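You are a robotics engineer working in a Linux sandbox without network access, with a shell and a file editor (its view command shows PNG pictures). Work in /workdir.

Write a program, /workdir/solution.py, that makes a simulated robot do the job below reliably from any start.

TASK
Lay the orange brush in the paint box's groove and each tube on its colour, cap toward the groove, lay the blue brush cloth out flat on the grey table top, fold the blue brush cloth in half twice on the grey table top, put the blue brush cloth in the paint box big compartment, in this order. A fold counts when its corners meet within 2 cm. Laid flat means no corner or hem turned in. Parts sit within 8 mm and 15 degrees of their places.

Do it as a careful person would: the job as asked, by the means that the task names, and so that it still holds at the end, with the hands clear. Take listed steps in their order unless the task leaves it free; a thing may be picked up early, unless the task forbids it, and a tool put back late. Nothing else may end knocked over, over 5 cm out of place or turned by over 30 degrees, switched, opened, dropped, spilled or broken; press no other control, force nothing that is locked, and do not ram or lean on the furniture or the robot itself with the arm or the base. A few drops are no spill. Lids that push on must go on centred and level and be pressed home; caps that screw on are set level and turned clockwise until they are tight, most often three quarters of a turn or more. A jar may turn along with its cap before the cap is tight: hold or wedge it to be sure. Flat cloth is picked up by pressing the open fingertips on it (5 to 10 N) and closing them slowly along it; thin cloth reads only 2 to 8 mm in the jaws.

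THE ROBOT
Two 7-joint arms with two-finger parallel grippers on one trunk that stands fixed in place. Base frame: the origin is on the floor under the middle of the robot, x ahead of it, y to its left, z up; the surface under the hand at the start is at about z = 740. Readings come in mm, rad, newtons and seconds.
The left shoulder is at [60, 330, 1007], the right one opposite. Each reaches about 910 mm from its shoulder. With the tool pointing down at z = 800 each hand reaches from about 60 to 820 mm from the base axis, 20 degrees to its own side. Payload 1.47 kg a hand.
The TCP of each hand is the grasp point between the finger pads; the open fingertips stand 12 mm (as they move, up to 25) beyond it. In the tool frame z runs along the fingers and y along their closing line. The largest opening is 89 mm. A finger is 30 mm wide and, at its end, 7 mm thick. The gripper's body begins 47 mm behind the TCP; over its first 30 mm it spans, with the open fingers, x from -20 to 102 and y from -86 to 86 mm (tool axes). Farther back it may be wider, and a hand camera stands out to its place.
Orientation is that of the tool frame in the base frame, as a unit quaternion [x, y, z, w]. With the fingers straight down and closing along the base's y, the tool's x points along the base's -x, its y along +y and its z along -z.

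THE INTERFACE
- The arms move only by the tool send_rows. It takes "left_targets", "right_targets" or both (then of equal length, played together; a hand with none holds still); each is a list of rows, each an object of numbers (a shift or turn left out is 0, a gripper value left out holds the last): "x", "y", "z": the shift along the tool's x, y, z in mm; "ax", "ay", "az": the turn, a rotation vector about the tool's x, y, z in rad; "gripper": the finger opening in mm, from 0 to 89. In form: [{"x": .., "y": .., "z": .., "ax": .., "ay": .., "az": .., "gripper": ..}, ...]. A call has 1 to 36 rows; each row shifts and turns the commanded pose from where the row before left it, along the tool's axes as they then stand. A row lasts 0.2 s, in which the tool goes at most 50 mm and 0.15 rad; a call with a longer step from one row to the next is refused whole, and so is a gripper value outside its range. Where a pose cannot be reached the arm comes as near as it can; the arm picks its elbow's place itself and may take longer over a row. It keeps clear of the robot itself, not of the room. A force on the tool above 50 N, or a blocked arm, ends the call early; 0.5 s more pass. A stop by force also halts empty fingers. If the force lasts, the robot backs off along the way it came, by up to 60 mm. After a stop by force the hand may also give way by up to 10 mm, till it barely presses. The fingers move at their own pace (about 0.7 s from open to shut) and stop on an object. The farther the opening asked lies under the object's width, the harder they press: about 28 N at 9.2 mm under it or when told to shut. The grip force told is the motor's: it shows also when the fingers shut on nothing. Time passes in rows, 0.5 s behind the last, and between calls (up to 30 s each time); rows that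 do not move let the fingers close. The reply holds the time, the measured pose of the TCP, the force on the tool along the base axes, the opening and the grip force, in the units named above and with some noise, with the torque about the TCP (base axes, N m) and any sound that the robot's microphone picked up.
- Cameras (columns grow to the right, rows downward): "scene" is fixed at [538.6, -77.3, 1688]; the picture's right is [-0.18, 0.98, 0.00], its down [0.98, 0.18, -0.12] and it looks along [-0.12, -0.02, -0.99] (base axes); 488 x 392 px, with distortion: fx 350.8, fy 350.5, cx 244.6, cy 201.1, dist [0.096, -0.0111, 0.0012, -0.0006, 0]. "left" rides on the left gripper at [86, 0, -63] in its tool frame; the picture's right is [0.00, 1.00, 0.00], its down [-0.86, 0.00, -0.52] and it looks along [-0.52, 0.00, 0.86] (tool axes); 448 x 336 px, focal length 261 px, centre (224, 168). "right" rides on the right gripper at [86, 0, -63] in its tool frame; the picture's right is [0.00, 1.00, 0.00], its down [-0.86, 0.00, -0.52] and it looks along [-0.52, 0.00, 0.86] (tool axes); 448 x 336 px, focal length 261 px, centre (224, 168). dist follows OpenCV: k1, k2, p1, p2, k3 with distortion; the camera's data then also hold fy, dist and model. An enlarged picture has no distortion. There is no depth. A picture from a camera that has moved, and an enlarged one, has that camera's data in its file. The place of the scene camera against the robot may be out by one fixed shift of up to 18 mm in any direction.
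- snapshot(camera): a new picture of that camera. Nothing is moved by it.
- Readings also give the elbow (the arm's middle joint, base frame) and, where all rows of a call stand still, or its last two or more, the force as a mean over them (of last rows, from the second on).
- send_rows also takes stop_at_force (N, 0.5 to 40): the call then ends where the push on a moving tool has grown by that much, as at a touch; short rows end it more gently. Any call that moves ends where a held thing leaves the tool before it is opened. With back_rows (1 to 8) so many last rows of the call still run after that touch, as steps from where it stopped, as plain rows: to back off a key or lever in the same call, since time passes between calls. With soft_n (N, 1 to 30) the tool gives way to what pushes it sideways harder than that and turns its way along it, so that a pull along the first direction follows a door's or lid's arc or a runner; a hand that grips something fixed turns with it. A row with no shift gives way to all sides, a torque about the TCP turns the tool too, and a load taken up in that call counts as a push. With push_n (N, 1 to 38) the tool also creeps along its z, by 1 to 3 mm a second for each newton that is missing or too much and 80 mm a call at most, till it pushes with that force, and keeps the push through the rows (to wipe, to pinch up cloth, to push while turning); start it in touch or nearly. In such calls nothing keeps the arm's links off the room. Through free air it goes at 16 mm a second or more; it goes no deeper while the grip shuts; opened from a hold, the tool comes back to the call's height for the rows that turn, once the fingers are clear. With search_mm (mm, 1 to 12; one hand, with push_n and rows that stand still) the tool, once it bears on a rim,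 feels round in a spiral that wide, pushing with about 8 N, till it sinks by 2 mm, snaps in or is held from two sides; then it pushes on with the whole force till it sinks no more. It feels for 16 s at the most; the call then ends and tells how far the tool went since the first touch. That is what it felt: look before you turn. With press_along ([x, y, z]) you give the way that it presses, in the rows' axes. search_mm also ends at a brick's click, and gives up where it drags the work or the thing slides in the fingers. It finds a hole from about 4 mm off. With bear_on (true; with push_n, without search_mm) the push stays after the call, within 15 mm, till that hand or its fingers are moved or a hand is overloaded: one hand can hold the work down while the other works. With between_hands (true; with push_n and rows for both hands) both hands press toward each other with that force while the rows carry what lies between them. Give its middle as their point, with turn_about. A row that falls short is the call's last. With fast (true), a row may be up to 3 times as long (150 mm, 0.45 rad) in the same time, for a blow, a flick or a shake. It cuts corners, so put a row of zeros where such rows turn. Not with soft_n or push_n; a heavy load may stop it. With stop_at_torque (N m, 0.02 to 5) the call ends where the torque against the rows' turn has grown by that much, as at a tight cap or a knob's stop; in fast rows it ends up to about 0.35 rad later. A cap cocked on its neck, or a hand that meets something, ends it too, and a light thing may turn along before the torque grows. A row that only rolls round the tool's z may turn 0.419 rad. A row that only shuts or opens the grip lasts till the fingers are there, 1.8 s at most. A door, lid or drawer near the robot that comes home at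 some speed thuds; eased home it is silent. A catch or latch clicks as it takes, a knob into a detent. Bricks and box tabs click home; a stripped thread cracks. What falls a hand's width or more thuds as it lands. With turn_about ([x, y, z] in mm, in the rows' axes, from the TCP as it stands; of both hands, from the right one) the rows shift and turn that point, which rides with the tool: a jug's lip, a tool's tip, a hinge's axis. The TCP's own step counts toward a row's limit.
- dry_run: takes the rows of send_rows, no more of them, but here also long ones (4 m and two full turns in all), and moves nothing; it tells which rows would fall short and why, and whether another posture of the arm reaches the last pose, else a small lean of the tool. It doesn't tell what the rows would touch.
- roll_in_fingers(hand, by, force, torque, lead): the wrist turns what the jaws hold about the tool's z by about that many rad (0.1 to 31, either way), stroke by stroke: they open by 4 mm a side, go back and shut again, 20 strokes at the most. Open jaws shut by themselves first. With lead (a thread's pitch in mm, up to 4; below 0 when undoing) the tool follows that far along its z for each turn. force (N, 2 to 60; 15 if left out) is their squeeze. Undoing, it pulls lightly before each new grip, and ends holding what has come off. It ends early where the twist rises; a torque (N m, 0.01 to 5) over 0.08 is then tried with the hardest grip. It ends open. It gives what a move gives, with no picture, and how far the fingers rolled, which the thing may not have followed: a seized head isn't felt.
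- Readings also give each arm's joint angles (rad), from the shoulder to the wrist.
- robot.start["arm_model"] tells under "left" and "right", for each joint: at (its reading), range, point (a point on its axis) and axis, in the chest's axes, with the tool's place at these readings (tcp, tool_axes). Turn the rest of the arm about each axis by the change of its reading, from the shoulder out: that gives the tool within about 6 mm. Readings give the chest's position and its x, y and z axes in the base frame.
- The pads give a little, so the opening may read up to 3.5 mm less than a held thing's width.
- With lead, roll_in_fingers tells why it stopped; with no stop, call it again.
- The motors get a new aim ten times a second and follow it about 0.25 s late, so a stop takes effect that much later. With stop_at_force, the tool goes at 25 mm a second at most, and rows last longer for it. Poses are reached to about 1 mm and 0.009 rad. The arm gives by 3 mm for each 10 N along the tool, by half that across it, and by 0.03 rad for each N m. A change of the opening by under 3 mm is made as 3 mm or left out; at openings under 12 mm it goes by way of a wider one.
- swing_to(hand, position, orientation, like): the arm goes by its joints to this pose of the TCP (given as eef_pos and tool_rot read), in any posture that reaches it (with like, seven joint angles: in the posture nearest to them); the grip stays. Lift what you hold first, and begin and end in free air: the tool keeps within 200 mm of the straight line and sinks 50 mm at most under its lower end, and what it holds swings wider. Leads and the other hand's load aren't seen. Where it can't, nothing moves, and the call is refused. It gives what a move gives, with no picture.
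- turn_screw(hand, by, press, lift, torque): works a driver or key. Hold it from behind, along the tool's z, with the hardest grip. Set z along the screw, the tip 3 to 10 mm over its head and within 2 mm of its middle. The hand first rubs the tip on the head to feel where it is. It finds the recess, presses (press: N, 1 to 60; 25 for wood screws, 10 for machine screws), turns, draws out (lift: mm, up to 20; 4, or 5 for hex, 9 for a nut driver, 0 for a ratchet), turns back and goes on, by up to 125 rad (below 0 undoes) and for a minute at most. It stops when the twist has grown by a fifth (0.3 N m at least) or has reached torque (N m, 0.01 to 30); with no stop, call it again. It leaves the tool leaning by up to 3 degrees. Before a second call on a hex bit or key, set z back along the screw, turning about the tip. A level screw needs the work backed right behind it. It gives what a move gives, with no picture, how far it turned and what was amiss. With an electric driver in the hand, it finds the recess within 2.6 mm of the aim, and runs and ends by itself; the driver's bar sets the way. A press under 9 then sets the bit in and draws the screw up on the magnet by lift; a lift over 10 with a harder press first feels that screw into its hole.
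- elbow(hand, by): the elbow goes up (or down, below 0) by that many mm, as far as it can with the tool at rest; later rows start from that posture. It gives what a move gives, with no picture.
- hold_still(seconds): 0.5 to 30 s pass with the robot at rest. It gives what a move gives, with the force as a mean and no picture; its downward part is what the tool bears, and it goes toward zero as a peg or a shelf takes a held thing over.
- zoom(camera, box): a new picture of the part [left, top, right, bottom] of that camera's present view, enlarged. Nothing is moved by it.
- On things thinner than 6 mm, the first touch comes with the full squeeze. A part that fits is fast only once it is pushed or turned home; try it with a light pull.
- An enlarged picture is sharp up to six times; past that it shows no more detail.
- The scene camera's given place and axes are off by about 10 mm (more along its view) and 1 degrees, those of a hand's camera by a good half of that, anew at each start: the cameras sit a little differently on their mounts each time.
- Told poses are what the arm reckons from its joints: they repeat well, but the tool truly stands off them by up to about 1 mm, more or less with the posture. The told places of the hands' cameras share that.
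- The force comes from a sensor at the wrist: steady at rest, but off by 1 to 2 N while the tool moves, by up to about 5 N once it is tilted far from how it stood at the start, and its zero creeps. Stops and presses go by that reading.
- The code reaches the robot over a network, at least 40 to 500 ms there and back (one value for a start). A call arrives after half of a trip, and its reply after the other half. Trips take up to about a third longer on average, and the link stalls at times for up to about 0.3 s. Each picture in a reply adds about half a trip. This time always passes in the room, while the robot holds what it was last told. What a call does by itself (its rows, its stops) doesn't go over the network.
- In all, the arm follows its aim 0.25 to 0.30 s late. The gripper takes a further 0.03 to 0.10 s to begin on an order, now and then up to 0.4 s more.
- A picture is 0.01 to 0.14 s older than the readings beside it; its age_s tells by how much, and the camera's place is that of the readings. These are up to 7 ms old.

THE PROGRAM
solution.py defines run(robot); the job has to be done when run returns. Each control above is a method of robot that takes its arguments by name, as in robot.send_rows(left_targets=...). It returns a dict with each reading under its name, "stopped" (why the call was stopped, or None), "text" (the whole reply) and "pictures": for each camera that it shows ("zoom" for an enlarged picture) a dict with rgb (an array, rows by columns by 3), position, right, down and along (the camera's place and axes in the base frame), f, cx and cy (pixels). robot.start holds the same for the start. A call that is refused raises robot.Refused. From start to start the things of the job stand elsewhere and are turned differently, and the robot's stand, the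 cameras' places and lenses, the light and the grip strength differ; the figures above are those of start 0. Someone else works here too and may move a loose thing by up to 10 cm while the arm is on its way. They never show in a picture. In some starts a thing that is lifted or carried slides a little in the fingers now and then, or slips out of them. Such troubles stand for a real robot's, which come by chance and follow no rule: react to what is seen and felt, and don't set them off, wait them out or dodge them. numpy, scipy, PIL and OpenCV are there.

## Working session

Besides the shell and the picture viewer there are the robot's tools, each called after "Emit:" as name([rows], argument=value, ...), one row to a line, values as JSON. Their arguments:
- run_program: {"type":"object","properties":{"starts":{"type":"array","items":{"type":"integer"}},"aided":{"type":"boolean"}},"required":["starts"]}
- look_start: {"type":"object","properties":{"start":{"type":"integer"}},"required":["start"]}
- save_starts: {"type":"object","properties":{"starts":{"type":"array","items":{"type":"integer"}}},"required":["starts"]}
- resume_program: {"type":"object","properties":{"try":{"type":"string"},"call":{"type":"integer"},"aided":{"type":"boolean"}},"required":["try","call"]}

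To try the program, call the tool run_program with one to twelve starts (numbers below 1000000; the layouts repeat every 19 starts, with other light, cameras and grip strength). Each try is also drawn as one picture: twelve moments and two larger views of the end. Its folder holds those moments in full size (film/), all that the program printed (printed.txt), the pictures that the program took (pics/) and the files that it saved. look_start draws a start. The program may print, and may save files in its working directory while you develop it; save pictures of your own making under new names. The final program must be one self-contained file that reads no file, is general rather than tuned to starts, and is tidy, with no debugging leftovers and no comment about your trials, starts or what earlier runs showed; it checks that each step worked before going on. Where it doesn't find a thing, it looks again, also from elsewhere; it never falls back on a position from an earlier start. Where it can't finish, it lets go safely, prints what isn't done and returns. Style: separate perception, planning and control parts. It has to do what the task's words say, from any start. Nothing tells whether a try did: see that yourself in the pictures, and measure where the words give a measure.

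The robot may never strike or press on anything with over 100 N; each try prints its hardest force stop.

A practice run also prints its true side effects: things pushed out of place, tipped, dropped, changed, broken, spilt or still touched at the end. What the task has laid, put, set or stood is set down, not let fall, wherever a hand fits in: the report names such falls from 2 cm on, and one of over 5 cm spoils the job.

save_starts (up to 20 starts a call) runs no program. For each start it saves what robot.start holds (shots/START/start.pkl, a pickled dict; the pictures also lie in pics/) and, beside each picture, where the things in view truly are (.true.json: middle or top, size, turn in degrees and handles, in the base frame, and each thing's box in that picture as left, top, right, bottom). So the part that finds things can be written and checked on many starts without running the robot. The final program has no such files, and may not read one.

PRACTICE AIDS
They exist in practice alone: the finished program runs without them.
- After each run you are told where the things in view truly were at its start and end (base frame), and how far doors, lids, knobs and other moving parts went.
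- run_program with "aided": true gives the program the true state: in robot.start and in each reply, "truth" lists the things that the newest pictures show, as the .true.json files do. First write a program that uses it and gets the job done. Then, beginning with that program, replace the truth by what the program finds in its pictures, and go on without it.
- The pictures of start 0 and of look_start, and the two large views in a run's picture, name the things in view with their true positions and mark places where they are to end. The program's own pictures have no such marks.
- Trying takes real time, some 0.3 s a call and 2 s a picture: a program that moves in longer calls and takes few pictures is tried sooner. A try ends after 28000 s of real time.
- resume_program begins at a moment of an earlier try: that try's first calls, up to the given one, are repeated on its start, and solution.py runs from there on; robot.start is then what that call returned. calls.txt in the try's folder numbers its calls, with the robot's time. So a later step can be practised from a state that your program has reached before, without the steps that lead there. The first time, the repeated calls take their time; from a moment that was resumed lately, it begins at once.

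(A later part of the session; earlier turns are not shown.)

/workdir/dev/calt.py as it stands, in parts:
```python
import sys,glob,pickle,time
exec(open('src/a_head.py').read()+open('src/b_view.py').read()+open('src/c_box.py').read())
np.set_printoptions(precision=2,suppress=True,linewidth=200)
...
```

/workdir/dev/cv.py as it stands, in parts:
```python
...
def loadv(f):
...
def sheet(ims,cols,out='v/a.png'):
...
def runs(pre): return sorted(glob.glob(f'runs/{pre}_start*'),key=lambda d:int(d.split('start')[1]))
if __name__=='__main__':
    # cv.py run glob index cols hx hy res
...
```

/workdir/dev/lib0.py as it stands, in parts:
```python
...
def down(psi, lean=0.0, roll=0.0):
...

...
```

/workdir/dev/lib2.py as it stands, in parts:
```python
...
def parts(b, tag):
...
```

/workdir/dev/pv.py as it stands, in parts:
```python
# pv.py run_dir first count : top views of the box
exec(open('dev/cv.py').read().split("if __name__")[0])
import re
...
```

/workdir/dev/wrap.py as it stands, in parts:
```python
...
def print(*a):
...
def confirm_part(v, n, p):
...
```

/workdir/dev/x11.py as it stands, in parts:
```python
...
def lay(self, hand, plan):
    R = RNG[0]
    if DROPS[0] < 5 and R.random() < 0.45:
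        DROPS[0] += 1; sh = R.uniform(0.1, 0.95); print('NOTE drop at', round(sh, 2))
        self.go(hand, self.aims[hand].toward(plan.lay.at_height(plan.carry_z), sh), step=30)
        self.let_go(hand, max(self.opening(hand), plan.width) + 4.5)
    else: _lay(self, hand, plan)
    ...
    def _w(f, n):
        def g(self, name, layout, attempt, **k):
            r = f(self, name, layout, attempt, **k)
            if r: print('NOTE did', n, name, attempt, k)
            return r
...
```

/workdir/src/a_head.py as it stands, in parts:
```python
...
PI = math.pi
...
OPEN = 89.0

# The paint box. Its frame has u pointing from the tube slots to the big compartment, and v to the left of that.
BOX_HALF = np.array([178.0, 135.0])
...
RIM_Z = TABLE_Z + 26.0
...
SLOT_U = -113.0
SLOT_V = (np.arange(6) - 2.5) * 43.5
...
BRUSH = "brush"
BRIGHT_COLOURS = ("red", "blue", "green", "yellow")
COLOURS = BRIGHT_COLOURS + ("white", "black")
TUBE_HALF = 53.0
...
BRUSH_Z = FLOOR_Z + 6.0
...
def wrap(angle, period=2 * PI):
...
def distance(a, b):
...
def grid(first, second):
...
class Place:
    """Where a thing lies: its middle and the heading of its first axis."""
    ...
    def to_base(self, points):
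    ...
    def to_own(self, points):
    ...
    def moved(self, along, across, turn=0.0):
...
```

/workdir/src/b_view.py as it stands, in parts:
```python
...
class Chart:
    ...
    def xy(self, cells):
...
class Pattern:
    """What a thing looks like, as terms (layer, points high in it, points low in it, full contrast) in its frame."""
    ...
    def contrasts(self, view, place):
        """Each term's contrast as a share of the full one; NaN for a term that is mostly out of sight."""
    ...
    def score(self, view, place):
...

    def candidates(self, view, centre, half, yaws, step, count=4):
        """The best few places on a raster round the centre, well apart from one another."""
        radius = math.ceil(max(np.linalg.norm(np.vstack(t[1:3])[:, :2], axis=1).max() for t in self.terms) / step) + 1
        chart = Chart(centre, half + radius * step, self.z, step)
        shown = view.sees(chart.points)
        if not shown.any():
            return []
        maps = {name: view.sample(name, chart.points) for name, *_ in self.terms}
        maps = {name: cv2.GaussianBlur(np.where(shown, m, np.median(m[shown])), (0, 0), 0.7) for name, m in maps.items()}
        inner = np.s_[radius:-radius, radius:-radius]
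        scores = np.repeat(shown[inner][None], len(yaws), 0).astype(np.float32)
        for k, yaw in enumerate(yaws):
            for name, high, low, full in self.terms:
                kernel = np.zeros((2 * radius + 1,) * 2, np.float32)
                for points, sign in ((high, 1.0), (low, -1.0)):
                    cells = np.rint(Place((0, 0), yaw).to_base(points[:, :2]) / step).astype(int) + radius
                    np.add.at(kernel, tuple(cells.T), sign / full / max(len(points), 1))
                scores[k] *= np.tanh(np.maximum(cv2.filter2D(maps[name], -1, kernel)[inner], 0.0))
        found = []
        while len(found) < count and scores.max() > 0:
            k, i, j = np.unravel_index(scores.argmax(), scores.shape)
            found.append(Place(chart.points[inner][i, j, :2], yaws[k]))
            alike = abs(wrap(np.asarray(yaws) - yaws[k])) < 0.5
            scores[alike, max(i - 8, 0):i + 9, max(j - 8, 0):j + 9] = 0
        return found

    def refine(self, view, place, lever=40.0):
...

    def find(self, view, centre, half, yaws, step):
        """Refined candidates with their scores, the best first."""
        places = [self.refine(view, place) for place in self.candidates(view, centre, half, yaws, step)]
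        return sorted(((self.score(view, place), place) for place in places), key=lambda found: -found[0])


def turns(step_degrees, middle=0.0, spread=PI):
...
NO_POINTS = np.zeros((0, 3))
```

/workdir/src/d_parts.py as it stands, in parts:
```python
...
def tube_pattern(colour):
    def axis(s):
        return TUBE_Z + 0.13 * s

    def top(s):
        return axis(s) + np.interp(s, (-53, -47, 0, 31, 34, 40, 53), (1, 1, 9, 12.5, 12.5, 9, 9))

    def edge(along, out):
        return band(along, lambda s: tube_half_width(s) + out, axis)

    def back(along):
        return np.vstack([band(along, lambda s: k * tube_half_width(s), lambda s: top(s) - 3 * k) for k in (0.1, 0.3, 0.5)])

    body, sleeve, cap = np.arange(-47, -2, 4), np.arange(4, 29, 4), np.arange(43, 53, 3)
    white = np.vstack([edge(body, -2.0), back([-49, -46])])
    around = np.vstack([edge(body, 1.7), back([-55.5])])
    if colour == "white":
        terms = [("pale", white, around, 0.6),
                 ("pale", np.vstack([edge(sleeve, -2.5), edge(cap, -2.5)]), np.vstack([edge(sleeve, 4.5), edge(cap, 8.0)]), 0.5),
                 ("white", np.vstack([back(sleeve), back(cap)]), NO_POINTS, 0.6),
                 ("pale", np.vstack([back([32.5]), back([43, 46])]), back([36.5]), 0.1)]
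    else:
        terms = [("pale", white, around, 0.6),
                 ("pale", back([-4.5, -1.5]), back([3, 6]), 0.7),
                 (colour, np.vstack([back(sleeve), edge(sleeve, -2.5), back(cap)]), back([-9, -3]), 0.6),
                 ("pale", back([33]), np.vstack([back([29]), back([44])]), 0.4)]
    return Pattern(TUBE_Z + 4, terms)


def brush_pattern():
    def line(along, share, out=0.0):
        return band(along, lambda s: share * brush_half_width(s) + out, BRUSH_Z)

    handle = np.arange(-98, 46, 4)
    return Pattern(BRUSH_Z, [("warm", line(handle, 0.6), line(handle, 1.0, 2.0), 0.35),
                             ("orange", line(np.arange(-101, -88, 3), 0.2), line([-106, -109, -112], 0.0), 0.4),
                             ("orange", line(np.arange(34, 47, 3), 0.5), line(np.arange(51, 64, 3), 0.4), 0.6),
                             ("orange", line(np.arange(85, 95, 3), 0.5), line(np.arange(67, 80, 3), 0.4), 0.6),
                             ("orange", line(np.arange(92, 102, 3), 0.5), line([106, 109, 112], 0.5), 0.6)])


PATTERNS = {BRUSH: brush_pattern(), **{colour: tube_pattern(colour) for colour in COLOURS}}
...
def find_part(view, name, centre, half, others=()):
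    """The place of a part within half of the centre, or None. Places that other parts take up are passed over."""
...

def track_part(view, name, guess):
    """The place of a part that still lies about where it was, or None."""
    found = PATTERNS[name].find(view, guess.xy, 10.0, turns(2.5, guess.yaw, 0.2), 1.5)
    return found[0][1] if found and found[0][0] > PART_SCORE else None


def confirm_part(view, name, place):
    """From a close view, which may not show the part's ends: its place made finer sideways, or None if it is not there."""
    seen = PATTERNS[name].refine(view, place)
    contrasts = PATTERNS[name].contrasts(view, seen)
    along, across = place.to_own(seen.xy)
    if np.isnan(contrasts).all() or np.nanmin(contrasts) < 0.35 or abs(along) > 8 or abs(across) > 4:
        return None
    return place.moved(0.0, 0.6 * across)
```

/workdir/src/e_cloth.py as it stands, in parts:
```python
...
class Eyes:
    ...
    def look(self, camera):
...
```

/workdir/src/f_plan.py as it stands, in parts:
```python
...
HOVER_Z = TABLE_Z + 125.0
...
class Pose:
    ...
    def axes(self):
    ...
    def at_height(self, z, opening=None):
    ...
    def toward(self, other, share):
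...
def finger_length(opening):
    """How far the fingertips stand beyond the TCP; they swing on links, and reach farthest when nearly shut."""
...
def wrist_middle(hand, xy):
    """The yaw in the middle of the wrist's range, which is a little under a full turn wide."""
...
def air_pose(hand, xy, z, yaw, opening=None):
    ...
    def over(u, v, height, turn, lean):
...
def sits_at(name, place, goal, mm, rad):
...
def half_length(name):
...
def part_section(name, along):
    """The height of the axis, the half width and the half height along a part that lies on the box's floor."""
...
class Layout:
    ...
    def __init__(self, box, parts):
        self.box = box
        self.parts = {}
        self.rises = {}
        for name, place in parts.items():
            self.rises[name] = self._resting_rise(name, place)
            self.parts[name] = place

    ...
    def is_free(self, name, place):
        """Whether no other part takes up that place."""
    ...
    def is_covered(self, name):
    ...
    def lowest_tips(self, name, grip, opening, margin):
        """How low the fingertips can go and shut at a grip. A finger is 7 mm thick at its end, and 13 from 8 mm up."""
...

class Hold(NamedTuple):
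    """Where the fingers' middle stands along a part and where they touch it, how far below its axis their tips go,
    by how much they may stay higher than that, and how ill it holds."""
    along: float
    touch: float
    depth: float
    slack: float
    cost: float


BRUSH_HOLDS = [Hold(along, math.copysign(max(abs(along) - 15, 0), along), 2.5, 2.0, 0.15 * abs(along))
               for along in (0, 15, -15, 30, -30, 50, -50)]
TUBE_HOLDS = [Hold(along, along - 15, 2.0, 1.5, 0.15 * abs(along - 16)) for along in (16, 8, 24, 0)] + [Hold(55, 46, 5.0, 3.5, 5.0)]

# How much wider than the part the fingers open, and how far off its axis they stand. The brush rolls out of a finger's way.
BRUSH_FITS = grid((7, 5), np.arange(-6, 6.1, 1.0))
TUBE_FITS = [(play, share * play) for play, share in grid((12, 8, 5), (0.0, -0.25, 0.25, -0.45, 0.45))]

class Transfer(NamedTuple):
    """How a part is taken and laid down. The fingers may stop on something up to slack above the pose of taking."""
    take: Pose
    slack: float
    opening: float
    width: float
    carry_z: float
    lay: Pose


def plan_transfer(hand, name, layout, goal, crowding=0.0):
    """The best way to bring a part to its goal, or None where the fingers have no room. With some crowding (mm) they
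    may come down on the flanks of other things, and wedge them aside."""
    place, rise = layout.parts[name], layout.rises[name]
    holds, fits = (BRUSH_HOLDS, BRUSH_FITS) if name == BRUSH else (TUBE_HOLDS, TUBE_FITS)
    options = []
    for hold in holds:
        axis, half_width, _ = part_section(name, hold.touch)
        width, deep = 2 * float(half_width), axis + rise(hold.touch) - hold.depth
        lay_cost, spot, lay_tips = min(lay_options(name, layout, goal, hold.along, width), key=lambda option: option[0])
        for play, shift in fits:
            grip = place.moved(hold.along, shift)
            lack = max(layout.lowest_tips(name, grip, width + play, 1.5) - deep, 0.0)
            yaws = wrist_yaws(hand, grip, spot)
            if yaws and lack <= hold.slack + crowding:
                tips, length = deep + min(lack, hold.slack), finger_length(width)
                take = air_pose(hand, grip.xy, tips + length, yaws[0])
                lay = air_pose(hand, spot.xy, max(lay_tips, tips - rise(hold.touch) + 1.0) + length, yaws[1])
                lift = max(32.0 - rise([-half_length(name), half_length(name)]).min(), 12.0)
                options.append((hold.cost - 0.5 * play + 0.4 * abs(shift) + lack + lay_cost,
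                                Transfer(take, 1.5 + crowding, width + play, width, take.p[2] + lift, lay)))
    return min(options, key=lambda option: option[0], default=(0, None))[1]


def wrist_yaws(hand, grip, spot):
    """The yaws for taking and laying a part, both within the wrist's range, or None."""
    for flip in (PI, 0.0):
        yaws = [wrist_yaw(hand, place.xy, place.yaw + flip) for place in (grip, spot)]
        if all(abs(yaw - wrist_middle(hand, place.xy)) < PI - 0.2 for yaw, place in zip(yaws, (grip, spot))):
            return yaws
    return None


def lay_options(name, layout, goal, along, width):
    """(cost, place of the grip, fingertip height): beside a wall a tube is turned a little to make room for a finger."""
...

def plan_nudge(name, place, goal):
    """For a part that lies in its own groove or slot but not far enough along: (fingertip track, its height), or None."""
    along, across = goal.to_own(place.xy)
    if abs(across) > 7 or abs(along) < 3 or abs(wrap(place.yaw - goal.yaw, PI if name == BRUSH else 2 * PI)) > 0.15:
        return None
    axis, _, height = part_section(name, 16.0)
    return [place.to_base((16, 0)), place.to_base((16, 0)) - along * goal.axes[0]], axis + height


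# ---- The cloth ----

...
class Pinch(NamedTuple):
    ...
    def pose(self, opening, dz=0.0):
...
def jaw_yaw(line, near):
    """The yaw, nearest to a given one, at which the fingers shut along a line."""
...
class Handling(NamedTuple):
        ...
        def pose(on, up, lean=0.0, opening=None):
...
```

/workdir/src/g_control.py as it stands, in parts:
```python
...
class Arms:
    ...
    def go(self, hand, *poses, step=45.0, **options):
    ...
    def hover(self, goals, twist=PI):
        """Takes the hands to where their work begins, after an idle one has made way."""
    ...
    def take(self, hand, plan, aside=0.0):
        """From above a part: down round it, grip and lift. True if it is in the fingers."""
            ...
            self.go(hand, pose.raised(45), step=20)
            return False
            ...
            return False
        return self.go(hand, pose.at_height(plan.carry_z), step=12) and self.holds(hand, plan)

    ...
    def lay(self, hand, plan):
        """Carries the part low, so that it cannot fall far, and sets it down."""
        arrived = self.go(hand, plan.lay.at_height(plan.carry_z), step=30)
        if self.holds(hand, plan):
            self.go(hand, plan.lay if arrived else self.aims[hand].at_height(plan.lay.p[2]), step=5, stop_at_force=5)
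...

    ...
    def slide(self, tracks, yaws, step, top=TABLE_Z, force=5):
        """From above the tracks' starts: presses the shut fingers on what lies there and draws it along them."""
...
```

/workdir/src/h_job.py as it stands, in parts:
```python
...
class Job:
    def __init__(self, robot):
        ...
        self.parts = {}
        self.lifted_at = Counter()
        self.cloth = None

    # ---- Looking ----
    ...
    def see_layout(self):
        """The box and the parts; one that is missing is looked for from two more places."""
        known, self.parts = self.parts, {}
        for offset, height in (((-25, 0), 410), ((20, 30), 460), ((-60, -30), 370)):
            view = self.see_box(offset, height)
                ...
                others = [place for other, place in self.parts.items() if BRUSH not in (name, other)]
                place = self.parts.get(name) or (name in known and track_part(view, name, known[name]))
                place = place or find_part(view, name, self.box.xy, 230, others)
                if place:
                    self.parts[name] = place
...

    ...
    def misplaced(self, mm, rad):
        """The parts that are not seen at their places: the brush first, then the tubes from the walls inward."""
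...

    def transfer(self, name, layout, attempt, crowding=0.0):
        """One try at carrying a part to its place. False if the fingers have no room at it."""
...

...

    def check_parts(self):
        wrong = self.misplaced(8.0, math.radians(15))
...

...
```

View /workdir/v/a.png

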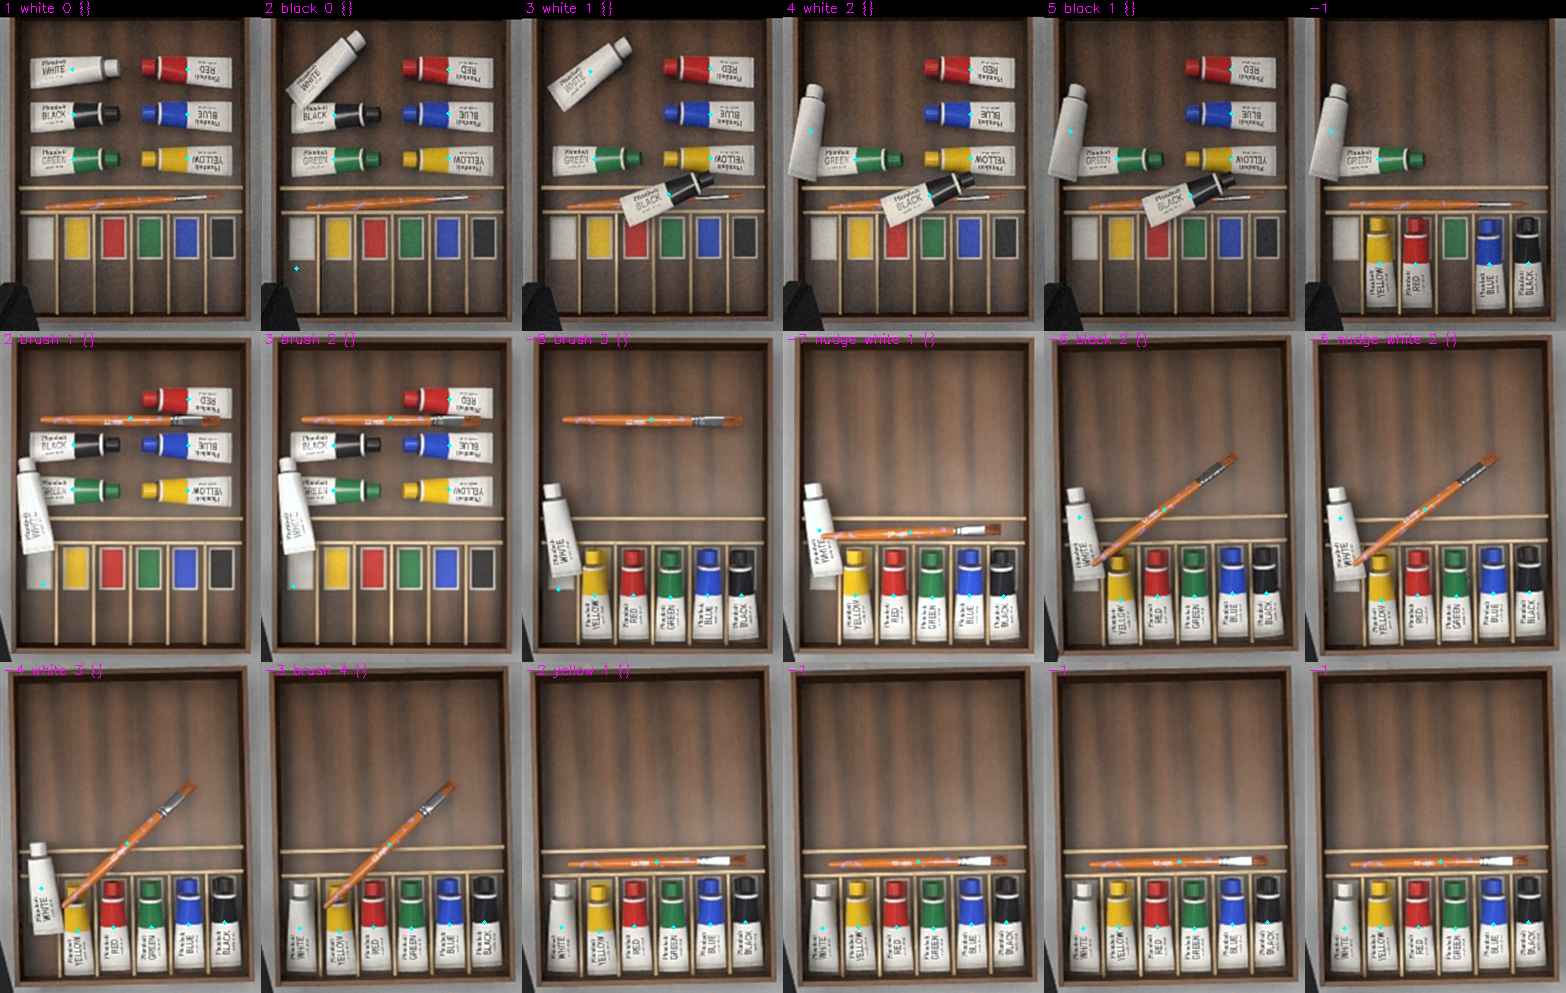

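```bash
cd /workdir && grep -vE 'PIC|look_down' runs/041_start201/log.txt | tail -32 | sed -E 's/ j=.*//' | cut -c1-110 | head -22; cat > /tmp/a.py <<'EOF'
exec(open('dev/cv.py').read().split("if __name__")[0])
import time
np.set_printoptions(precision=2,suppress=True)
R=[]
for d in runs('041'):
    fs=sorted(glob.glob(d+'/p*see_box*.pkl'))
    for f in fs[:7]+fs[-1:]:
        v,T=loadv(f); t=[x for x in T if x['name']=='white small tube']; c=[x for x in T if 'compartment' in x['name']]
        if not t or not c: continue
        b=Place(np.array(c[0]['top'][:2])-(74,0),0); t0=time.time()
        F=PATTERNS['white'].find(v,b.xy,230,turns(7.5),2.0); dt=time.time()-t0
        g=[(s,p) for s,p in F if distance(p.xy,t[0]['centre'][:2])<8 and abs(wrap(p.yaw-math.radians(t[0]['yaw'])))<.4]
        bad=[(s,p) for s,p in F+PATTERNS['white'].find(v,b.moved(SLOT_U,SLOT_V[5]).xy,10,turns(2.5,0,.2),1.5) if distance(p.xy,t[0]['centre'][:2])>12]
        s,p=max(bad,key=lambda x:x[0])
        R.append((g[0][0] if g else 0,s,f[10:23],PATTERNS['white'].contrasts(v,g[0][1]) if g else None,PATTERNS['white'].contrasts(v,p),b.to_own(p.xy).round()))
print(len(R),dt)
for r in sorted(R,key=lambda r:r[0])[:8]: print(round(r[0],2),round(r[1],2),*r[2:])
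print()
for r in sorted(R,key=lambda r:-r[1])[:8]: print(round(r[0],2),round(r[1],2),*r[2:])
EOF
python /tmp/a.py
```

```text
[239] t=526.6 move/go/let_go l [491.0, 296.5, 839.6] F=[-0.2, -0.5, -0.9] o=41.2
NOTE did transfer white 7 {}
LAYOUT [437.4 181.2] 0.1 red:[324,204],1 e[0,1] blue:[323,119],3 e[0,0] green:[444,247],-90 e[0,1] yellow:[325
[246] t=543.7 move/travel/hover l [491.0, 299.1, 869.5] F=[-0.1, -0.2, -1.1] o=88.7
NOTE unconfirmed white
NOTE did transfer white 8 {}
LAYOUT [438.  181.3] 0.1 red:[324,204],1 e[0,1] blue:[323,119],3 e[0,0] green:[444,247],-89 e[0,1] yellow:[325
[254] t=562.2 move/travel/hover l [490.4, 298.2, 869.8] F=[-1.1, -0.4, -0.7] o=88.7
NOTE unconfirmed white
[256] t=564.2 move/go/take l [490.9, 298.0, 810.9] F=[0.0, -0.2, -0.4] o=41.2
[257] t=565.8 move/go/take l [490.9, 297.9, 795.0] F=[-0.1, -0.1, -0.5] o=41.2
[258] t=567.4 grip/take/transfer l [490.9, 297.9, 795.1] F=[-0.2, -0.2, -0.7] o=19.2
[259] t=568.8 grip/let_go/take l [490.9, 297.9, 795.1] F=[-0.3, -0.1, -0.7] o=41.2
[260] t=570.2 move/go/let_go l [490.8, 298.2, 839.5] F=[-0.2, -0.4, -0.6] o=41.2
NOTE did transfer white 9 {}
LAYOUT [437.7 181.2] 0.1 red:[324,204],2 e[0,1] blue:[323,119],3 e[0,0] green:[444,247],-90 e[0,1] yellow:[325
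[267] t=588.6 move/travel/rest l [329.7, 559.8, 999.5] F=[-0.2, -0.4, -0.5] o=88.3
CRASH Traceback (most recent call last):
  File "solution.py", line 1622, in run
    try: globals().get('experiment', _run)(spy)
         ~~~~~~~~~~~~~~~~~~~~~~~~~~~~~~~~~^^^^^
  File "solution.py", line 1648, in experiment
64 0.7203168869018555
0.54 0.27 tart201/p266_ [0.71 2.22 1.5  5.87] [0.47 1.06 1.05 2.34] [ 5. 97.]
0.62 0.48 tart205/p063_ [0.86 2.03 1.65 6.97] [1.06 0.89 1.3  7.08] [83. 93.]
0.64 0.63 tart203/p072_ [1.37 1.07 1.63 5.69] [1.04 1.43 1.6  2.34] [-32. 114.]
0.65 0.67 tart203/p079_ [1.48 1.06 1.61 6.12] [1.13 1.5  1.62 2.92] [-31. 114.]
0.65 0.66 tart203/p065_ [1.48 1.06 1.63 5.96] [1.07 1.54 1.61 2.55] [-31. 114.]
0.7 0.68 tart203/p102_ [1.4  1.27 1.62 5.97] [1.14 1.51 1.62 2.7 ] [-33. 114.]
0.7 0.67 tart203/p090_ [1.41 1.28 1.62 5.68] [1.13 1.52 1.63 2.38] [-32. 114.]
0.73 0.48 tart206/p087_ [1.32 1.49 1.67 5.39] [1.03 0.96 1.35 1.86] [-139.  105.]

0.9 0.77 tart202/p083_ [2.24 2.75 1.67 6.77] [1.96 1.66 1.29 8.01] [-132.  108.]
0.89 0.75 tart202/p106_ [2.01 2.87 1.67 6.85] [1.9  1.75 1.19 8.62] [-131.  108.]
0.89 0.74 tart202/p072_ [2.06 2.72 1.67 7.12] [1.7  1.73 1.24 8.34] [-132.  108.]
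0.89 0.73 tart202/p094_ [2.05 2.75 1.67 6.95] [1.73 1.59 1.23 8.76] [-133.  108.]
0.89 0.72 tart202/p060_ [2.1  2.55 1.67 5.85] [1.73 1.49 1.26 9.41] [-132.  107.]
0.89 0.72 tart202/p154_ [2.08 2.46 1.65 6.8 ] [1.68 1.48 1.27 8.47] [-131.  108.]
0.89 0.71 tart200/p083_ [2.31 2.22 1.66 7.03] [1.65 1.61 1.18 9.4 ] [-134.  109.]
0.88 0.71 tart200/p163_ [2.26 2.11 1.66 8.77] [1.62 1.64 1.17 6.95] [-132.  109.]
```

```bash
cd /workdir && python - <<'EOF'
s=open('src/d_parts.py').read()
s=s.replace('''[("pale", white, around, 0.6),
                 ("pale", np.vstack([edge(sleeve, -2.5), edge(cap, -2.5)]), np.vstack([edge(sleeve, 4.5), edge(cap, 8.0)]), 0.5),
                 ("white", np.vstack([back(sleeve), back(cap)]), NO_POINTS, 0.6),
                 ("pale", np.vstack([back([32.5]), back([43, 46])]), back([36.5]), 0.1)]''','''[("pale", white, around, 0.8),
                 ("pale", np.vstack([edge(sleeve, -2.5), edge(cap, -2.5)]), np.vstack([edge(sleeve, 4.5), edge(cap, 8.0)]), 0.7),
                 ("white", np.vstack([back(sleeve), back(cap)]), NO_POINTS, 0.7),
                 ("pale", np.vstack([back([32.5]), back([43, 46])]), back([36.5]), 0.45)]''')
a=s.index('def track_part'); b=s.index('def confirm_part')
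s=s[:a]+s[b:]
open('src/d_parts.py','w').write(s)
EOF
cat > /tmp/a.py <<'EOF'
exec(open('dev/cv.py').read().split("if __name__")[0])
np.set_printoptions(precision=2,suppress=True)
G={n:[] for n in PATTERNS}; 
for d in runs('041')[int(sys.argv[1])::2]+runs('040')[int(sys.argv[1])::2]:
    fs=sorted(glob.glob(d+'/p*see_box*.pkl'))
    for f in fs[::2]:
        v,T=loadv(f); c=[x for x in T if 'compartment' in x['name']]
        if not c or 'left' not in f: continue
        b=Place(np.array(c[0]['top'][:2])-(74,0),0); P={}
        for n in COLOURS+(BRUSH,):
            t=[x for x in T if x['name']==('orange brush' if n==BRUSH else n+' small tube')]
            p=find_part(v,n,b.xy,230,[q for o,q in P.items() if BRUSH not in (n,o)])
            if p: P[n]=p
            if not t: continue
            s=PATTERNS[n].score(v,p) if p else 0
            ok=p and distance(p.xy,t[0]['centre'][:2])<5 and abs(wrap(p.yaw-math.radians(t[0]['yaw']),PI if n==BRUSH else 2*PI))<.15
            if ok: G[n].append(s)
            else: print(f[5:24],n,t[0]['centre'],t[0]['yaw'],p and (p.xy.round(),round(math.degrees(p.yaw))),round(s,2))
print({n:(len(g),np.percentile(g,[0,5,50])) for n,g in G.items()})
EOF
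python /tmp/a.py 0 > /tmp/o0 & python /tmp/a.py 1 > /tmp/o1; wait; cat /tmp/o0 /tmp/o1
```

```text
Still running in the background as job /tmp/bash_jobs.1000/31b7f3c6ab61 (pid 11901).
```

```bash
cd /workdir && python - <<'EOF'
s=open('src/f_plan.py').read()
a=s.index('class Transfer(NamedTuple):'); b=s.index('def wrist_yaws')
s=s[:a]+'''class Transfer(NamedTuple):
    """How a part is taken, carried and laid down. The fingers may stop on something up to slack above the pose of taking."""
    take: Pose
    slack: float
    opening: float
    width: float
    way: list
    lay: Pose


def plan_transfer(hand, name, layout, goal, misses, crowding):
    """The best way to bring a part to its goal, or None where the fingers have no room. After misses they try another
    hold, and deeper. With some crowding (mm) they may come down on the flanks of other things and wedge them aside."""
    place, rise = layout.parts[name], layout.rises[name]
    holds, fits, liked = (BRUSH_HOLDS, BRUSH_FITS, (0, 0, 50, -50)) if name == BRUSH else (TUBE_HOLDS, TUBE_FITS, (16, 55))
    options = []
    for hold in holds:
        axis, half_width, _ = part_section(name, hold.touch)
        width, above = 2 * float(half_width), rise(hold.touch)
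        deep = axis + above - hold.depth
        lay_cost, spot, lay_tips = min(lay_options(name, layout, goal, hold.along, width), key=lambda option: option[0])
        for play, shift in fits:
            grip = place.moved(hold.along, shift)
            lack = layout.lowest_tips(name, grip, width + play, 1.5) - deep
            if lack <= hold.slack + crowding and wrist_yaws(hand, grip, spot):
                tips = deep + np.clip(lack, -np.clip(above, 0, min(5 + 3 * misses, 12)), hold.slack)
                cost = 0.15 * abs(hold.along - liked[misses % len(liked)]) - 0.5 * play + 0.4 * abs(shift) + max(lack, 0) + lay_cost
                options.append((cost, grip, tips, spot, max(lay_tips, tips - above + 1.0), play, width, deep + hold.slack))
    if not options:
        return None
    _, grip, tips, spot, lay_tips, play, width, highest = min(options, key=lambda option: option[0])
    yaws = wrist_yaws(hand, grip, spot)
    take = air_pose(hand, grip.xy, tips + finger_length(width), yaws[0])
    lay = air_pose(hand, spot.xy, lay_tips + finger_length(width), yaws[1])
    lift = max(32.0 - rise([-half_length(name), half_length(name)]).min(), 12.0)
    way = carrying_way(hand, layout.box, take, lay, max(take.p[2] + lift, RIM_Z + 4 + finger_length(width)))
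    return Transfer(take, max(highest - tips, 1.5) + crowding, width + play, width, way, lay)


def carrying_way(hand, box, take, lay, z):
    """Low, and well inside the box's walls while the hand turns, so that a part that slips neither falls far nor out."""
    u, v = box.to_own(take.toward(lay, 0.6).p)
    clear_v = BOX_HALF[1] - 70 * min(abs(lay.yaw - take.yaw), 1.0)
    turned = air_pose(hand, box.to_base((u, np.clip(v, -clear_v, clear_v))), z, take.toward(lay, 0.8).yaw)
    return [take.at_height(z), turned, lay.at_height(z)]


'''+s[b:]
a=s.index('class Hold(NamedTuple):'); b=s.index('# How much wider than')
s=s[:a]+'''class Hold(NamedTuple):
    """Where the fingers' middle stands along a part and where they touch it, how far below its axis their tips go, and
    by how much they may stay higher than that."""
    along: float
    touch: float
    depth: float
    slack: float


BRUSH_HOLDS = [Hold(along, math.copysign(max(abs(along) - 15, 0), along), 2.5, 2.0) for along in (0, 15, -15, 30, -30, 50, -50)]
TUBE_HOLDS = [Hold(along, along - 15, 2.0, 1.5) for along in (16, 8, 24, 0)] + [Hold(55, 46, 5.0, 3.5)]

'''+s[b:]
a=s.index('def plan_nudge'); b=s.index('# ---- The cloth ----')
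s=s[:a]+'''def plan_nudge(name, layout, goal):
    """For a part that lies in its own groove or slot but not far enough along: (fingertip track, its height), or None."""
    place, rise = layout.parts[name], layout.rises[name](16.0)
    along, across = goal.to_own(place.xy)
    if not (3 < abs(along) < 30 and abs(across) < 7 and rise < 5 and sits_at(name, place, goal, 31, 0.15)):
        return None
    axis, _, height = part_section(name, 16.0)
    return [place.to_base((16, 0)), place.to_base((16, 0)) - along * goal.axes[0]], axis + height + rise


'''+s[b:]
open('src/f_plan.py','w').write(s)

s=open('src/g_control.py').read()
s=s.replace("return self.go(hand, pose.at_height(plan.carry_z), step=12) and","return self.go(hand, plan.way[0], step=12) and")
s=s.replace('''        """Carries the part low, so that it cannot fall far, and sets it down."""
        arrived = self.go(hand, plan.lay.at_height(plan.carry_z), step=30)
''','''        """Carries the part to its place and sets it down; if the way is barred, it is set down there."""
        arrived = self.go(hand, *plan.way[1:], step=30)
''')
open('src/g_control.py','w').write(s)

s=open('src/h_job.py').read()
s=s.replace('''        known, self.parts = self.parts, {}
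''','''        self.parts = {}
''').replace('''                place = self.parts.get(name) or (name in known and track_part(view, name, known[name]))
                place = place or find_part(view, name, self.box.xy, 230, others)
''','''                place = self.parts.get(name) or find_part(view, name, self.box.xy, 230, others)
''')
s=s.replace("        self.lifted_at = Counter()\n","        self.lifted_at = Counter()\n        self.misses = Counter()\n")
a=s.index('    def transfer('); b=s.index('    def check_parts(')
s=s[:a]+'''    def transfer(self, name, layout, crowding=0.0):
        """One try at carrying a part to its place. False if the fingers have no room at it."""
        goal, misses = self.goals()[name], self.misses[name]
        plan = plan_transfer("left", name, layout, goal, misses, crowding)
        if not plan:
            return False
        self.arms.hover({"left": plan.take.at_height(HOVER_Z + 5, OPEN)})
        finer = confirm_part(self.eyes.look("left"), name, self.parts[name])
        if finer:
            layout.parts[name] = finer
            plan = plan_transfer("left", name, layout, goal, misses, crowding) or plan
        self.misses[name] += 1
        if (finer or misses) and self.arms.take("left", plan, (0.0, 1.5, -1.5)[misses % 3]):
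            self.arms.lay("left", plan)
            self.lifted_at[name], self.misses[name] = self.arms.reading["time_s"], 0
        return True

    def nudge(self, name, layout):
        """One try at drawing a part along its groove or slot. False if it does not lie there."""
        goal = self.goals()[name]
        plan = plan_nudge(name, layout, goal)
        if not plan:
            return False
        track, top = plan
        yaw = jaw_yaw(goal.axes[0], wrist_middle("left", goal.xy))
        self.arms.hover({"left": air_pose("left", track[0], HOVER_Z, yaw, 0)})
        self.arms.slide({"left": track}, {"left": yaw}, 3, top, 3)
        return True

    def stow_parts(self):
        """Looks, and does the safest thing that helps, till all parts are at their places."""
        attempts = Counter()
        while True:
            layout, goals = self.see_layout(), self.goals()
            todo = [name for name in self.misplaced(6.0, 0.17) if name in goals and attempts[name] < 10
                    and layout.is_free(name, goals[name]) and not layout.is_covered(name)]
            todo.sort(key=lambda name: self.misses[name] // 2)
            ways = (self.transfer, self.nudge, partial(self.transfer, crowding=8.0))
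            tried = next((name for way in ways for name in todo if way(name, layout)), None)
            if not tried:
                break
            attempts[tried] += 1
        self.check_parts()

'''+s[b:]
open('src/h_job.py','w').write(s)
s=open('dev/x11.py').read()
s=s.replace("self.go(hand, self.aims[hand].toward(plan.lay.at_height(plan.carry_z), sh), step=30)","self.go(hand, *([plan.way[0].toward(plan.way[1], sh / 0.6)] if sh < 0.6 else [plan.way[1], plan.way[1].toward(plan.way[2], (sh - 0.6) / 0.4)]), step=30)")
s=s.replace("def g(self, name, layout, attempt, **k):\n            r = f(self, name, layout, attempt, **k)","def g(self, name, layout, **k):\n            attempt = self.misses[name]; r = f(self, name, layout, **k)")
open('dev/x11.py','w').write(s)
EOF
cat /tmp/o0 /tmp/o1; uptime
```

```text
041_start200/p153_l brush [402.0, 181.0, 752.0] -92.0 None 0
040_start0/p090_lef brush [397.0, 78.0, 752.0] -90.0 None 0
{'brush': (40, array([0.19, 0.2 , 0.39])), 'red': (42, array([0.65, 0.7 , 0.76])), 'blue': (42, array([0.28, 0.46, 0.71])), 'green': (42, array([0.41, 0.46, 0.57])), 'yellow': (42, array([0.42, 0.53, 0.7 ])), 'white': (42, array([0.44, 0.46, 0.56])), 'black': (42, array([0.58, 0.6 , 0.73]))}
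041_start201/p051_l brush [396.0, 177.0, 752.0] -86.0 None 0
041_start201/p064_l brush [396.0, 177.0, 752.0] -86.0 None 0
041_start201/p068_l brush [396.0, 177.0, 752.0] -86.0 None 0
041_start201/p081_l brush [396.0, 177.0, 752.0] -86.0 None 0
041_start201/p094_l white [474.0, 298.0, 762.0] -7.0 (array([487., 102.]), 3) 0.16
041_start201/p094_l brush [396.0, 177.0, 752.0] -86.0 None 0
041_start201/p098_l white [474.0, 298.0, 762.0] -7.0 (array([499.,  79.]), -177) 0.16
041_start201/p098_l brush [396.0, 177.0, 752.0] -86.0 None 0
041_start201/p109_l brush [396.0, 177.0, 752.0] -86.0 None 0
041_start201/p123_l white [474.0, 298.0, 761.0] -8.0 (array([307.,  74.]), -182) 0.21
041_start201/p123_l brush [393.0, 178.0, 752.0] -90.0 None 0
041_start201/p127_l white [474.0, 298.0, 761.0] -8.0 None 0
041_start201/p127_l brush [393.0, 178.0, 752.0] -90.0 None 0
041_start201/p141_l brush [393.0, 178.0, 752.0] -90.0 None 0
041_start201/p154_l white [474.0, 298.0, 761.0] -8.0 (array([286., 132.]), -86) 0.17
041_start201/p154_l brush [393.0, 178.0, 752.0] -90.0 None 0
041_start201/p158_l white [474.0, 298.0, 761.0] -8.0 None 0
041_start201/p158_l brush [393.0, 178.0, 752.0] -90.0 None 0
041_start201/p172_l white [474.0, 298.0, 761.0] -8.0 (array([306., 245.]), -180) 0.23
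041_start201/p172_l brush [393.0, 178.0, 752.0] -90.0 None 0
041_start201/p186_l white [474.0, 298.0, 761.0] -8.0 None 0
041_start201/p186_l brush [393.0, 178.0, 752.0] -90.0 None 0
041_start201/p190_l white [474.0, 298.0, 761.0] -8.0 None 0
041_start201/p190_l brush [393.0, 178.0, 752.0] -90.0 None 0
041_start201/p201_l white [474.0, 298.0, 761.0] -8.0 (array([306., 246.]), -181) 0.22
041_start201/p201_l brush [393.0, 178.0, 752.0] -90.0 None 0
041_start201/p207_l white [474.0, 298.0, 761.0] -8.0 None 0
041_start201/p207_l brush [393.0, 178.0, 752.0] -90.0 None 0
041_start201/p211_l white [474.0, 298.0, 761.0] -8.0 None 0
041_start201/p211_l brush [393.0, 178.0, 752.0] -90.0 None 0
041_start201/p222_l white [474.0, 298.0, 761.0] -8.0 (array([307., 246.]), -179) 0.21
041_start201/p222_l brush [393.0, 178.0, 752.0] -90.0 None 0
041_start201/p228_l white [474.0, 298.0, 761.0] -8.0 (array([307.,  74.]), -183) 0.29
041_start201/p228_l brush [393.0, 178.0, 752.0] -90.0 None 0
041_start201/p232_l white [474.0, 298.0, 761.0] -8.0 None 0
041_start201/p232_l brush [393.0, 178.0, 752.0] -90.0 None 0
041_start201/p243_l white [474.0, 298.0, 761.0] -8.0 (array([306., 245.]), -181) 0.2
041_start201/p243_l brush [393.0, 178.0, 752.0] -90.0 None 0
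041_start201/p249_l white [474.0, 298.0, 761.0] -8.0 None 0
041_start201/p249_l brush [393.0, 178.0, 752.0] -90.0 None 0
041_start201/p253_l white [474.0, 298.0, 761.0] -8.0 None 0
041_start201/p253_l brush [393.0, 178.0, 752.0] -90.0 None 0
041_start201/p264_l brush [393.0, 178.0, 752.0] -90.0 None 0
041_start203/p162_l red [323.0, 202.0, 754.0] 1.0 None 0
{'brush': (40, array([0.2 , 0.24, 0.44])), 'red': (64, array([0.65, 0.67, 0.75])), 'blue': (65, array([0.61, 0.63, 0.72])), 'green': (65, array([0.36, 0.38, 0.48])), 'yellow': (65, array([0.46, 0.55, 0.69])), 'white': (47, array([0.17, 0.25, 0.57])), 'black': (65, array([0.5 , 0.55, 0.74]))}
 15:43:00 up  7:57,  0 users,  load average: 0.53, 1.12, 0.96
```

```bash
cd /workdir && cat > /tmp/a.py <<'EOF'
exec(open('dev/cv.py').read().split("if __name__")[0])
np.set_printoptions(precision=2,suppress=True)
ims=[]
for f in ('041_start201/p051','041_start201/p264','041_start200/p153','041_start200/p163','041_start202/p154','041_start203/p162','040_start0/p077','040_start3/p029'):
    f=sorted(g for g in glob.glob('runs/'+f.split('/')[0]+'/p*see_box*') if g>='runs/'+f)[0]; v,T=loadv(f); t=[x for x in T if x['name']=='orange brush'][0]
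    p=PATTERNS[BRUSH].refine(v,Place(t['centre'][:2],math.radians(t['yaw']))); print(f[5:24],p.xy,PATTERNS[BRUSH].contrasts(v,p))
    im,px=top(v,t['centre'],22,125,0.4,z=752); ims.append(im)
sheet(ims,2)
EOF
python /tmp/a.py
```

```text
041_start201/p051_l [397.26 178.57] [0.85 1.97 0.74 0.36 0.4 ]
041_start201/p264_l [392.83 181.44] [0.88 1.68 1.07 0.3  0.52]
041_start200/p153_l [401.51 181.57] [1.3  2.48 0.88 0.47 0.54]
041_start200/p163_l [401.55 181.34] [1.23 2.46 0.97 0.74 0.62]
041_start202/p154_l [397.92 181.77] [1.43 1.97 1.57 1.41 1.35]
041_start203/p162_l [525.78 181.52] [1.02 2.3  1.03 1.32 1.66]
040_start0/p077_lef [397.68  78.27] [1.26 2.03 0.78 0.93 1.53]
040_start3/p039_lef [588.92 230.76] [0.85 1.87 1.28 1.24 1.36]
```

View /workdir/v/a.png

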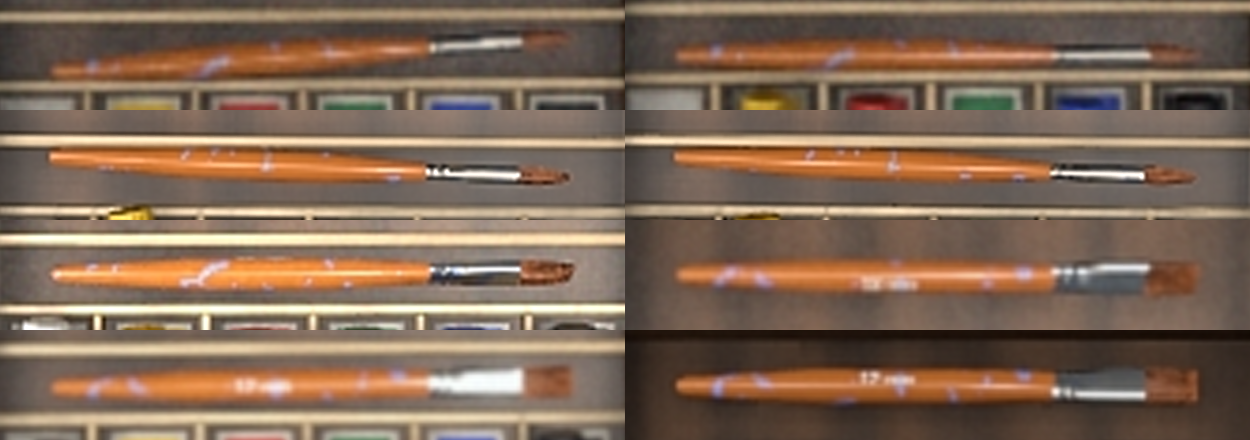

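```bash
cd /workdir && python - <<'EOF'
s=open('src/d_parts.py').read()
a=s.index('    handle = np.arange(-98, 46, 4)'); b=s.index('def confirm_part')
s=s[:a]+'''    handle, ferrule = np.arange(-98, 46, 4), np.arange(52, 80, 3)
    return Pattern(BRUSH_Z, [("warm", line(handle, 0.6), line(handle, 1.0, 2.0), 0.3),
                             ("orange", line(np.arange(-101, -88, 3), 0.2), line([-106, -109, -112], 0.0), 0.5),
                             ("orange", line(np.arange(28, 47, 3), 0.4), line(ferrule[:5], 0.3), 0.6),
                             ("warm", line(np.arange(86, 99, 3), 0.1), line(ferrule, 0.1), 0.2)])


PATTERNS = {BRUSH: brush_pattern(), **{colour: tube_pattern(colour) for colour in COLOURS}}


def find_part(view, name, centre, half, tubes=()):
    """The place of a part within half of the centre, or None. What belongs to tubes found before is passed over."""
    for score, place in PATTERNS[name].find(view, centre, half, turns(3 if name == BRUSH else 7.5), 2.0, count=8):
        axis = place.to_base(grid(np.arange(-50, 51, 5), 0))
        shared = [np.all(abs(tube.to_own(axis)) < (TUBE_HALF, 12), axis=1).mean() for tube in tubes]
        if score > (0.25 if name == BRUSH else 0.16) and max(shared, default=0) < 0.55:
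            return place
    return None


'''+s[b:]
open('src/d_parts.py','w').write(s)
s=open('src/b_view.py').read()
s=s.replace("def candidates(self, view, centre, half, yaws, step, count=4):","def candidates(self, view, centre, half, yaws, step, count):")
s=s.replace("def find(self, view, centre, half, yaws, step):","def find(self, view, centre, half, yaws, step, count=4):").replace("self.candidates(view, centre, half, yaws, step)]","self.candidates(view, centre, half, yaws, step, count)]")
open('src/b_view.py','w').write(s)
s=open('src/a_head.py').read()
s=s.replace('("white", "black")','("black", "white")')
open('src/a_head.py','w').write(s)
EOF
cat > /tmp/a.py <<'EOF'
exec(open('dev/cv.py').read().split("if __name__")[0])
np.set_printoptions(precision=2,suppress=True)
R=[]
for d in runs('041')[int(sys.argv[1])::2]+runs('040')[int(sys.argv[1])::2]+runs('039')[int(sys.argv[1])::2]:
    fs=sorted(glob.glob(d+'/p*left_see_box*.pkl'))
    for f in fs[:4]+fs[4:20:5]:
        v,T=loadv(f); c=[x for x in T if 'compartment' in x['name']]; t=[x for x in T if x['name']=='orange brush']
        if not c or not t: continue
        b=Place(np.array(c[0]['top'][:2])-(74,0),0)
        F=PATTERNS[BRUSH].find(v,b.xy,230,turns(3),2.0,6)
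        ok=lambda p: distance(p.xy,t[0]['centre'][:2])<6 and abs(wrap(p.yaw-math.radians(t[0]['yaw']),PI))<.15
        g=[(s,p) for s,p in F if ok(p)]; bad=[s for s,p in F if not ok(p)]
        R.append((round(g[0][0],2) if g else 0,round(max(bad+[0]),2),f[5:24],g and PATTERNS[BRUSH].contrasts(v,g[0][1]),g and (g[0][1].xy-t[0]['centre'][:2]).round()))
print(len(R),np.median([r[0] for r in R]))
for r in sorted(R,key=lambda r:r[0])[:7]+sorted(R,key=lambda r:-r[1])[:3]: print(*r)
print(np.mean([r[4] for r in R if r[0]],0),np.std([r[4] for r in R if r[0]],0))
EOF
python /tmp/a.py 0 > /tmp/o0 & python /tmp/a.py 1 > /tmp/o1; wait; cat /tmp/o0 /tmp/o1
```

```text
80 0.695
0 0.11 039_start6/p101_lef [] []
0.24 0.14 039_start6/p085_lef [1.26 1.35 0.36 2.03] [-1.  5.]
0.43 0.06 040_start0/p109_lef [1.47 1.49 0.59 3.07] [-0.  1.]
0.44 0.09 040_start0/p053_lef [1.34 1.54 0.64 2.8 ] [-0.  1.]
0.44 0.15 040_start0/p156_lef [1.48 1.4  0.64 2.83] [-0.  2.]
0.48 0.2 040_start6/p073_lef [1.51 1.48 0.68 2.9 ] [-0.  2.]
0.48 0.14 040_start6/p187_lef [1.39 1.52 0.7  2.32] [-0.  2.]
0.78 0.36 039_start14/p075_le [1.9  1.75 1.35 2.74] [1. 1.]
0.72 0.31 040_start14/p189_le [1.86 1.74 1.14 2.59] [0. 1.]
0.72 0.3 039_start14/p183_le [1.9  1.74 1.11 2.85] [1. 1.]
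[0.15 2.3 ] [0.62 1.2 ]
70 0.665
0 0.0 041_start201/p109_l [] []
0.12 0.02 041_start201/p083_l [0.54 1.74 0.29 1.91] [0. 2.]
0.38 0.09 040_start13/p088_le [1.28 1.67 0.54 2.17] [-1.  3.]
0.41 0.07 040_start13/p076_le [1.27 1.21 0.67 2.26] [-0.  2.]
0.44 0.12 041_start207/p074_l [0.8  1.82 0.88 2.79] [1. 1.]
0.5 0.08 040_start13/p052_le [1.36 1.67 0.74 2.29] [-0.  3.]
0.53 0.08 040_start13/p064_le [1.37 1.63 0.8  2.26] [0. 3.]
0.63 0.3 039_start7/p188_lef [1.73 1.43 1.01 2.37] [-1.  1.]
0.67 0.29 041_start205/p063_l [1.61 1.71 1.04 3.13] [-0.  2.]
0.65 0.29 041_start205/p075_l [1.62 1.65 0.99 3.33] [-1.  3.]
[-0.14  2.33] [0.89 0.94]
```

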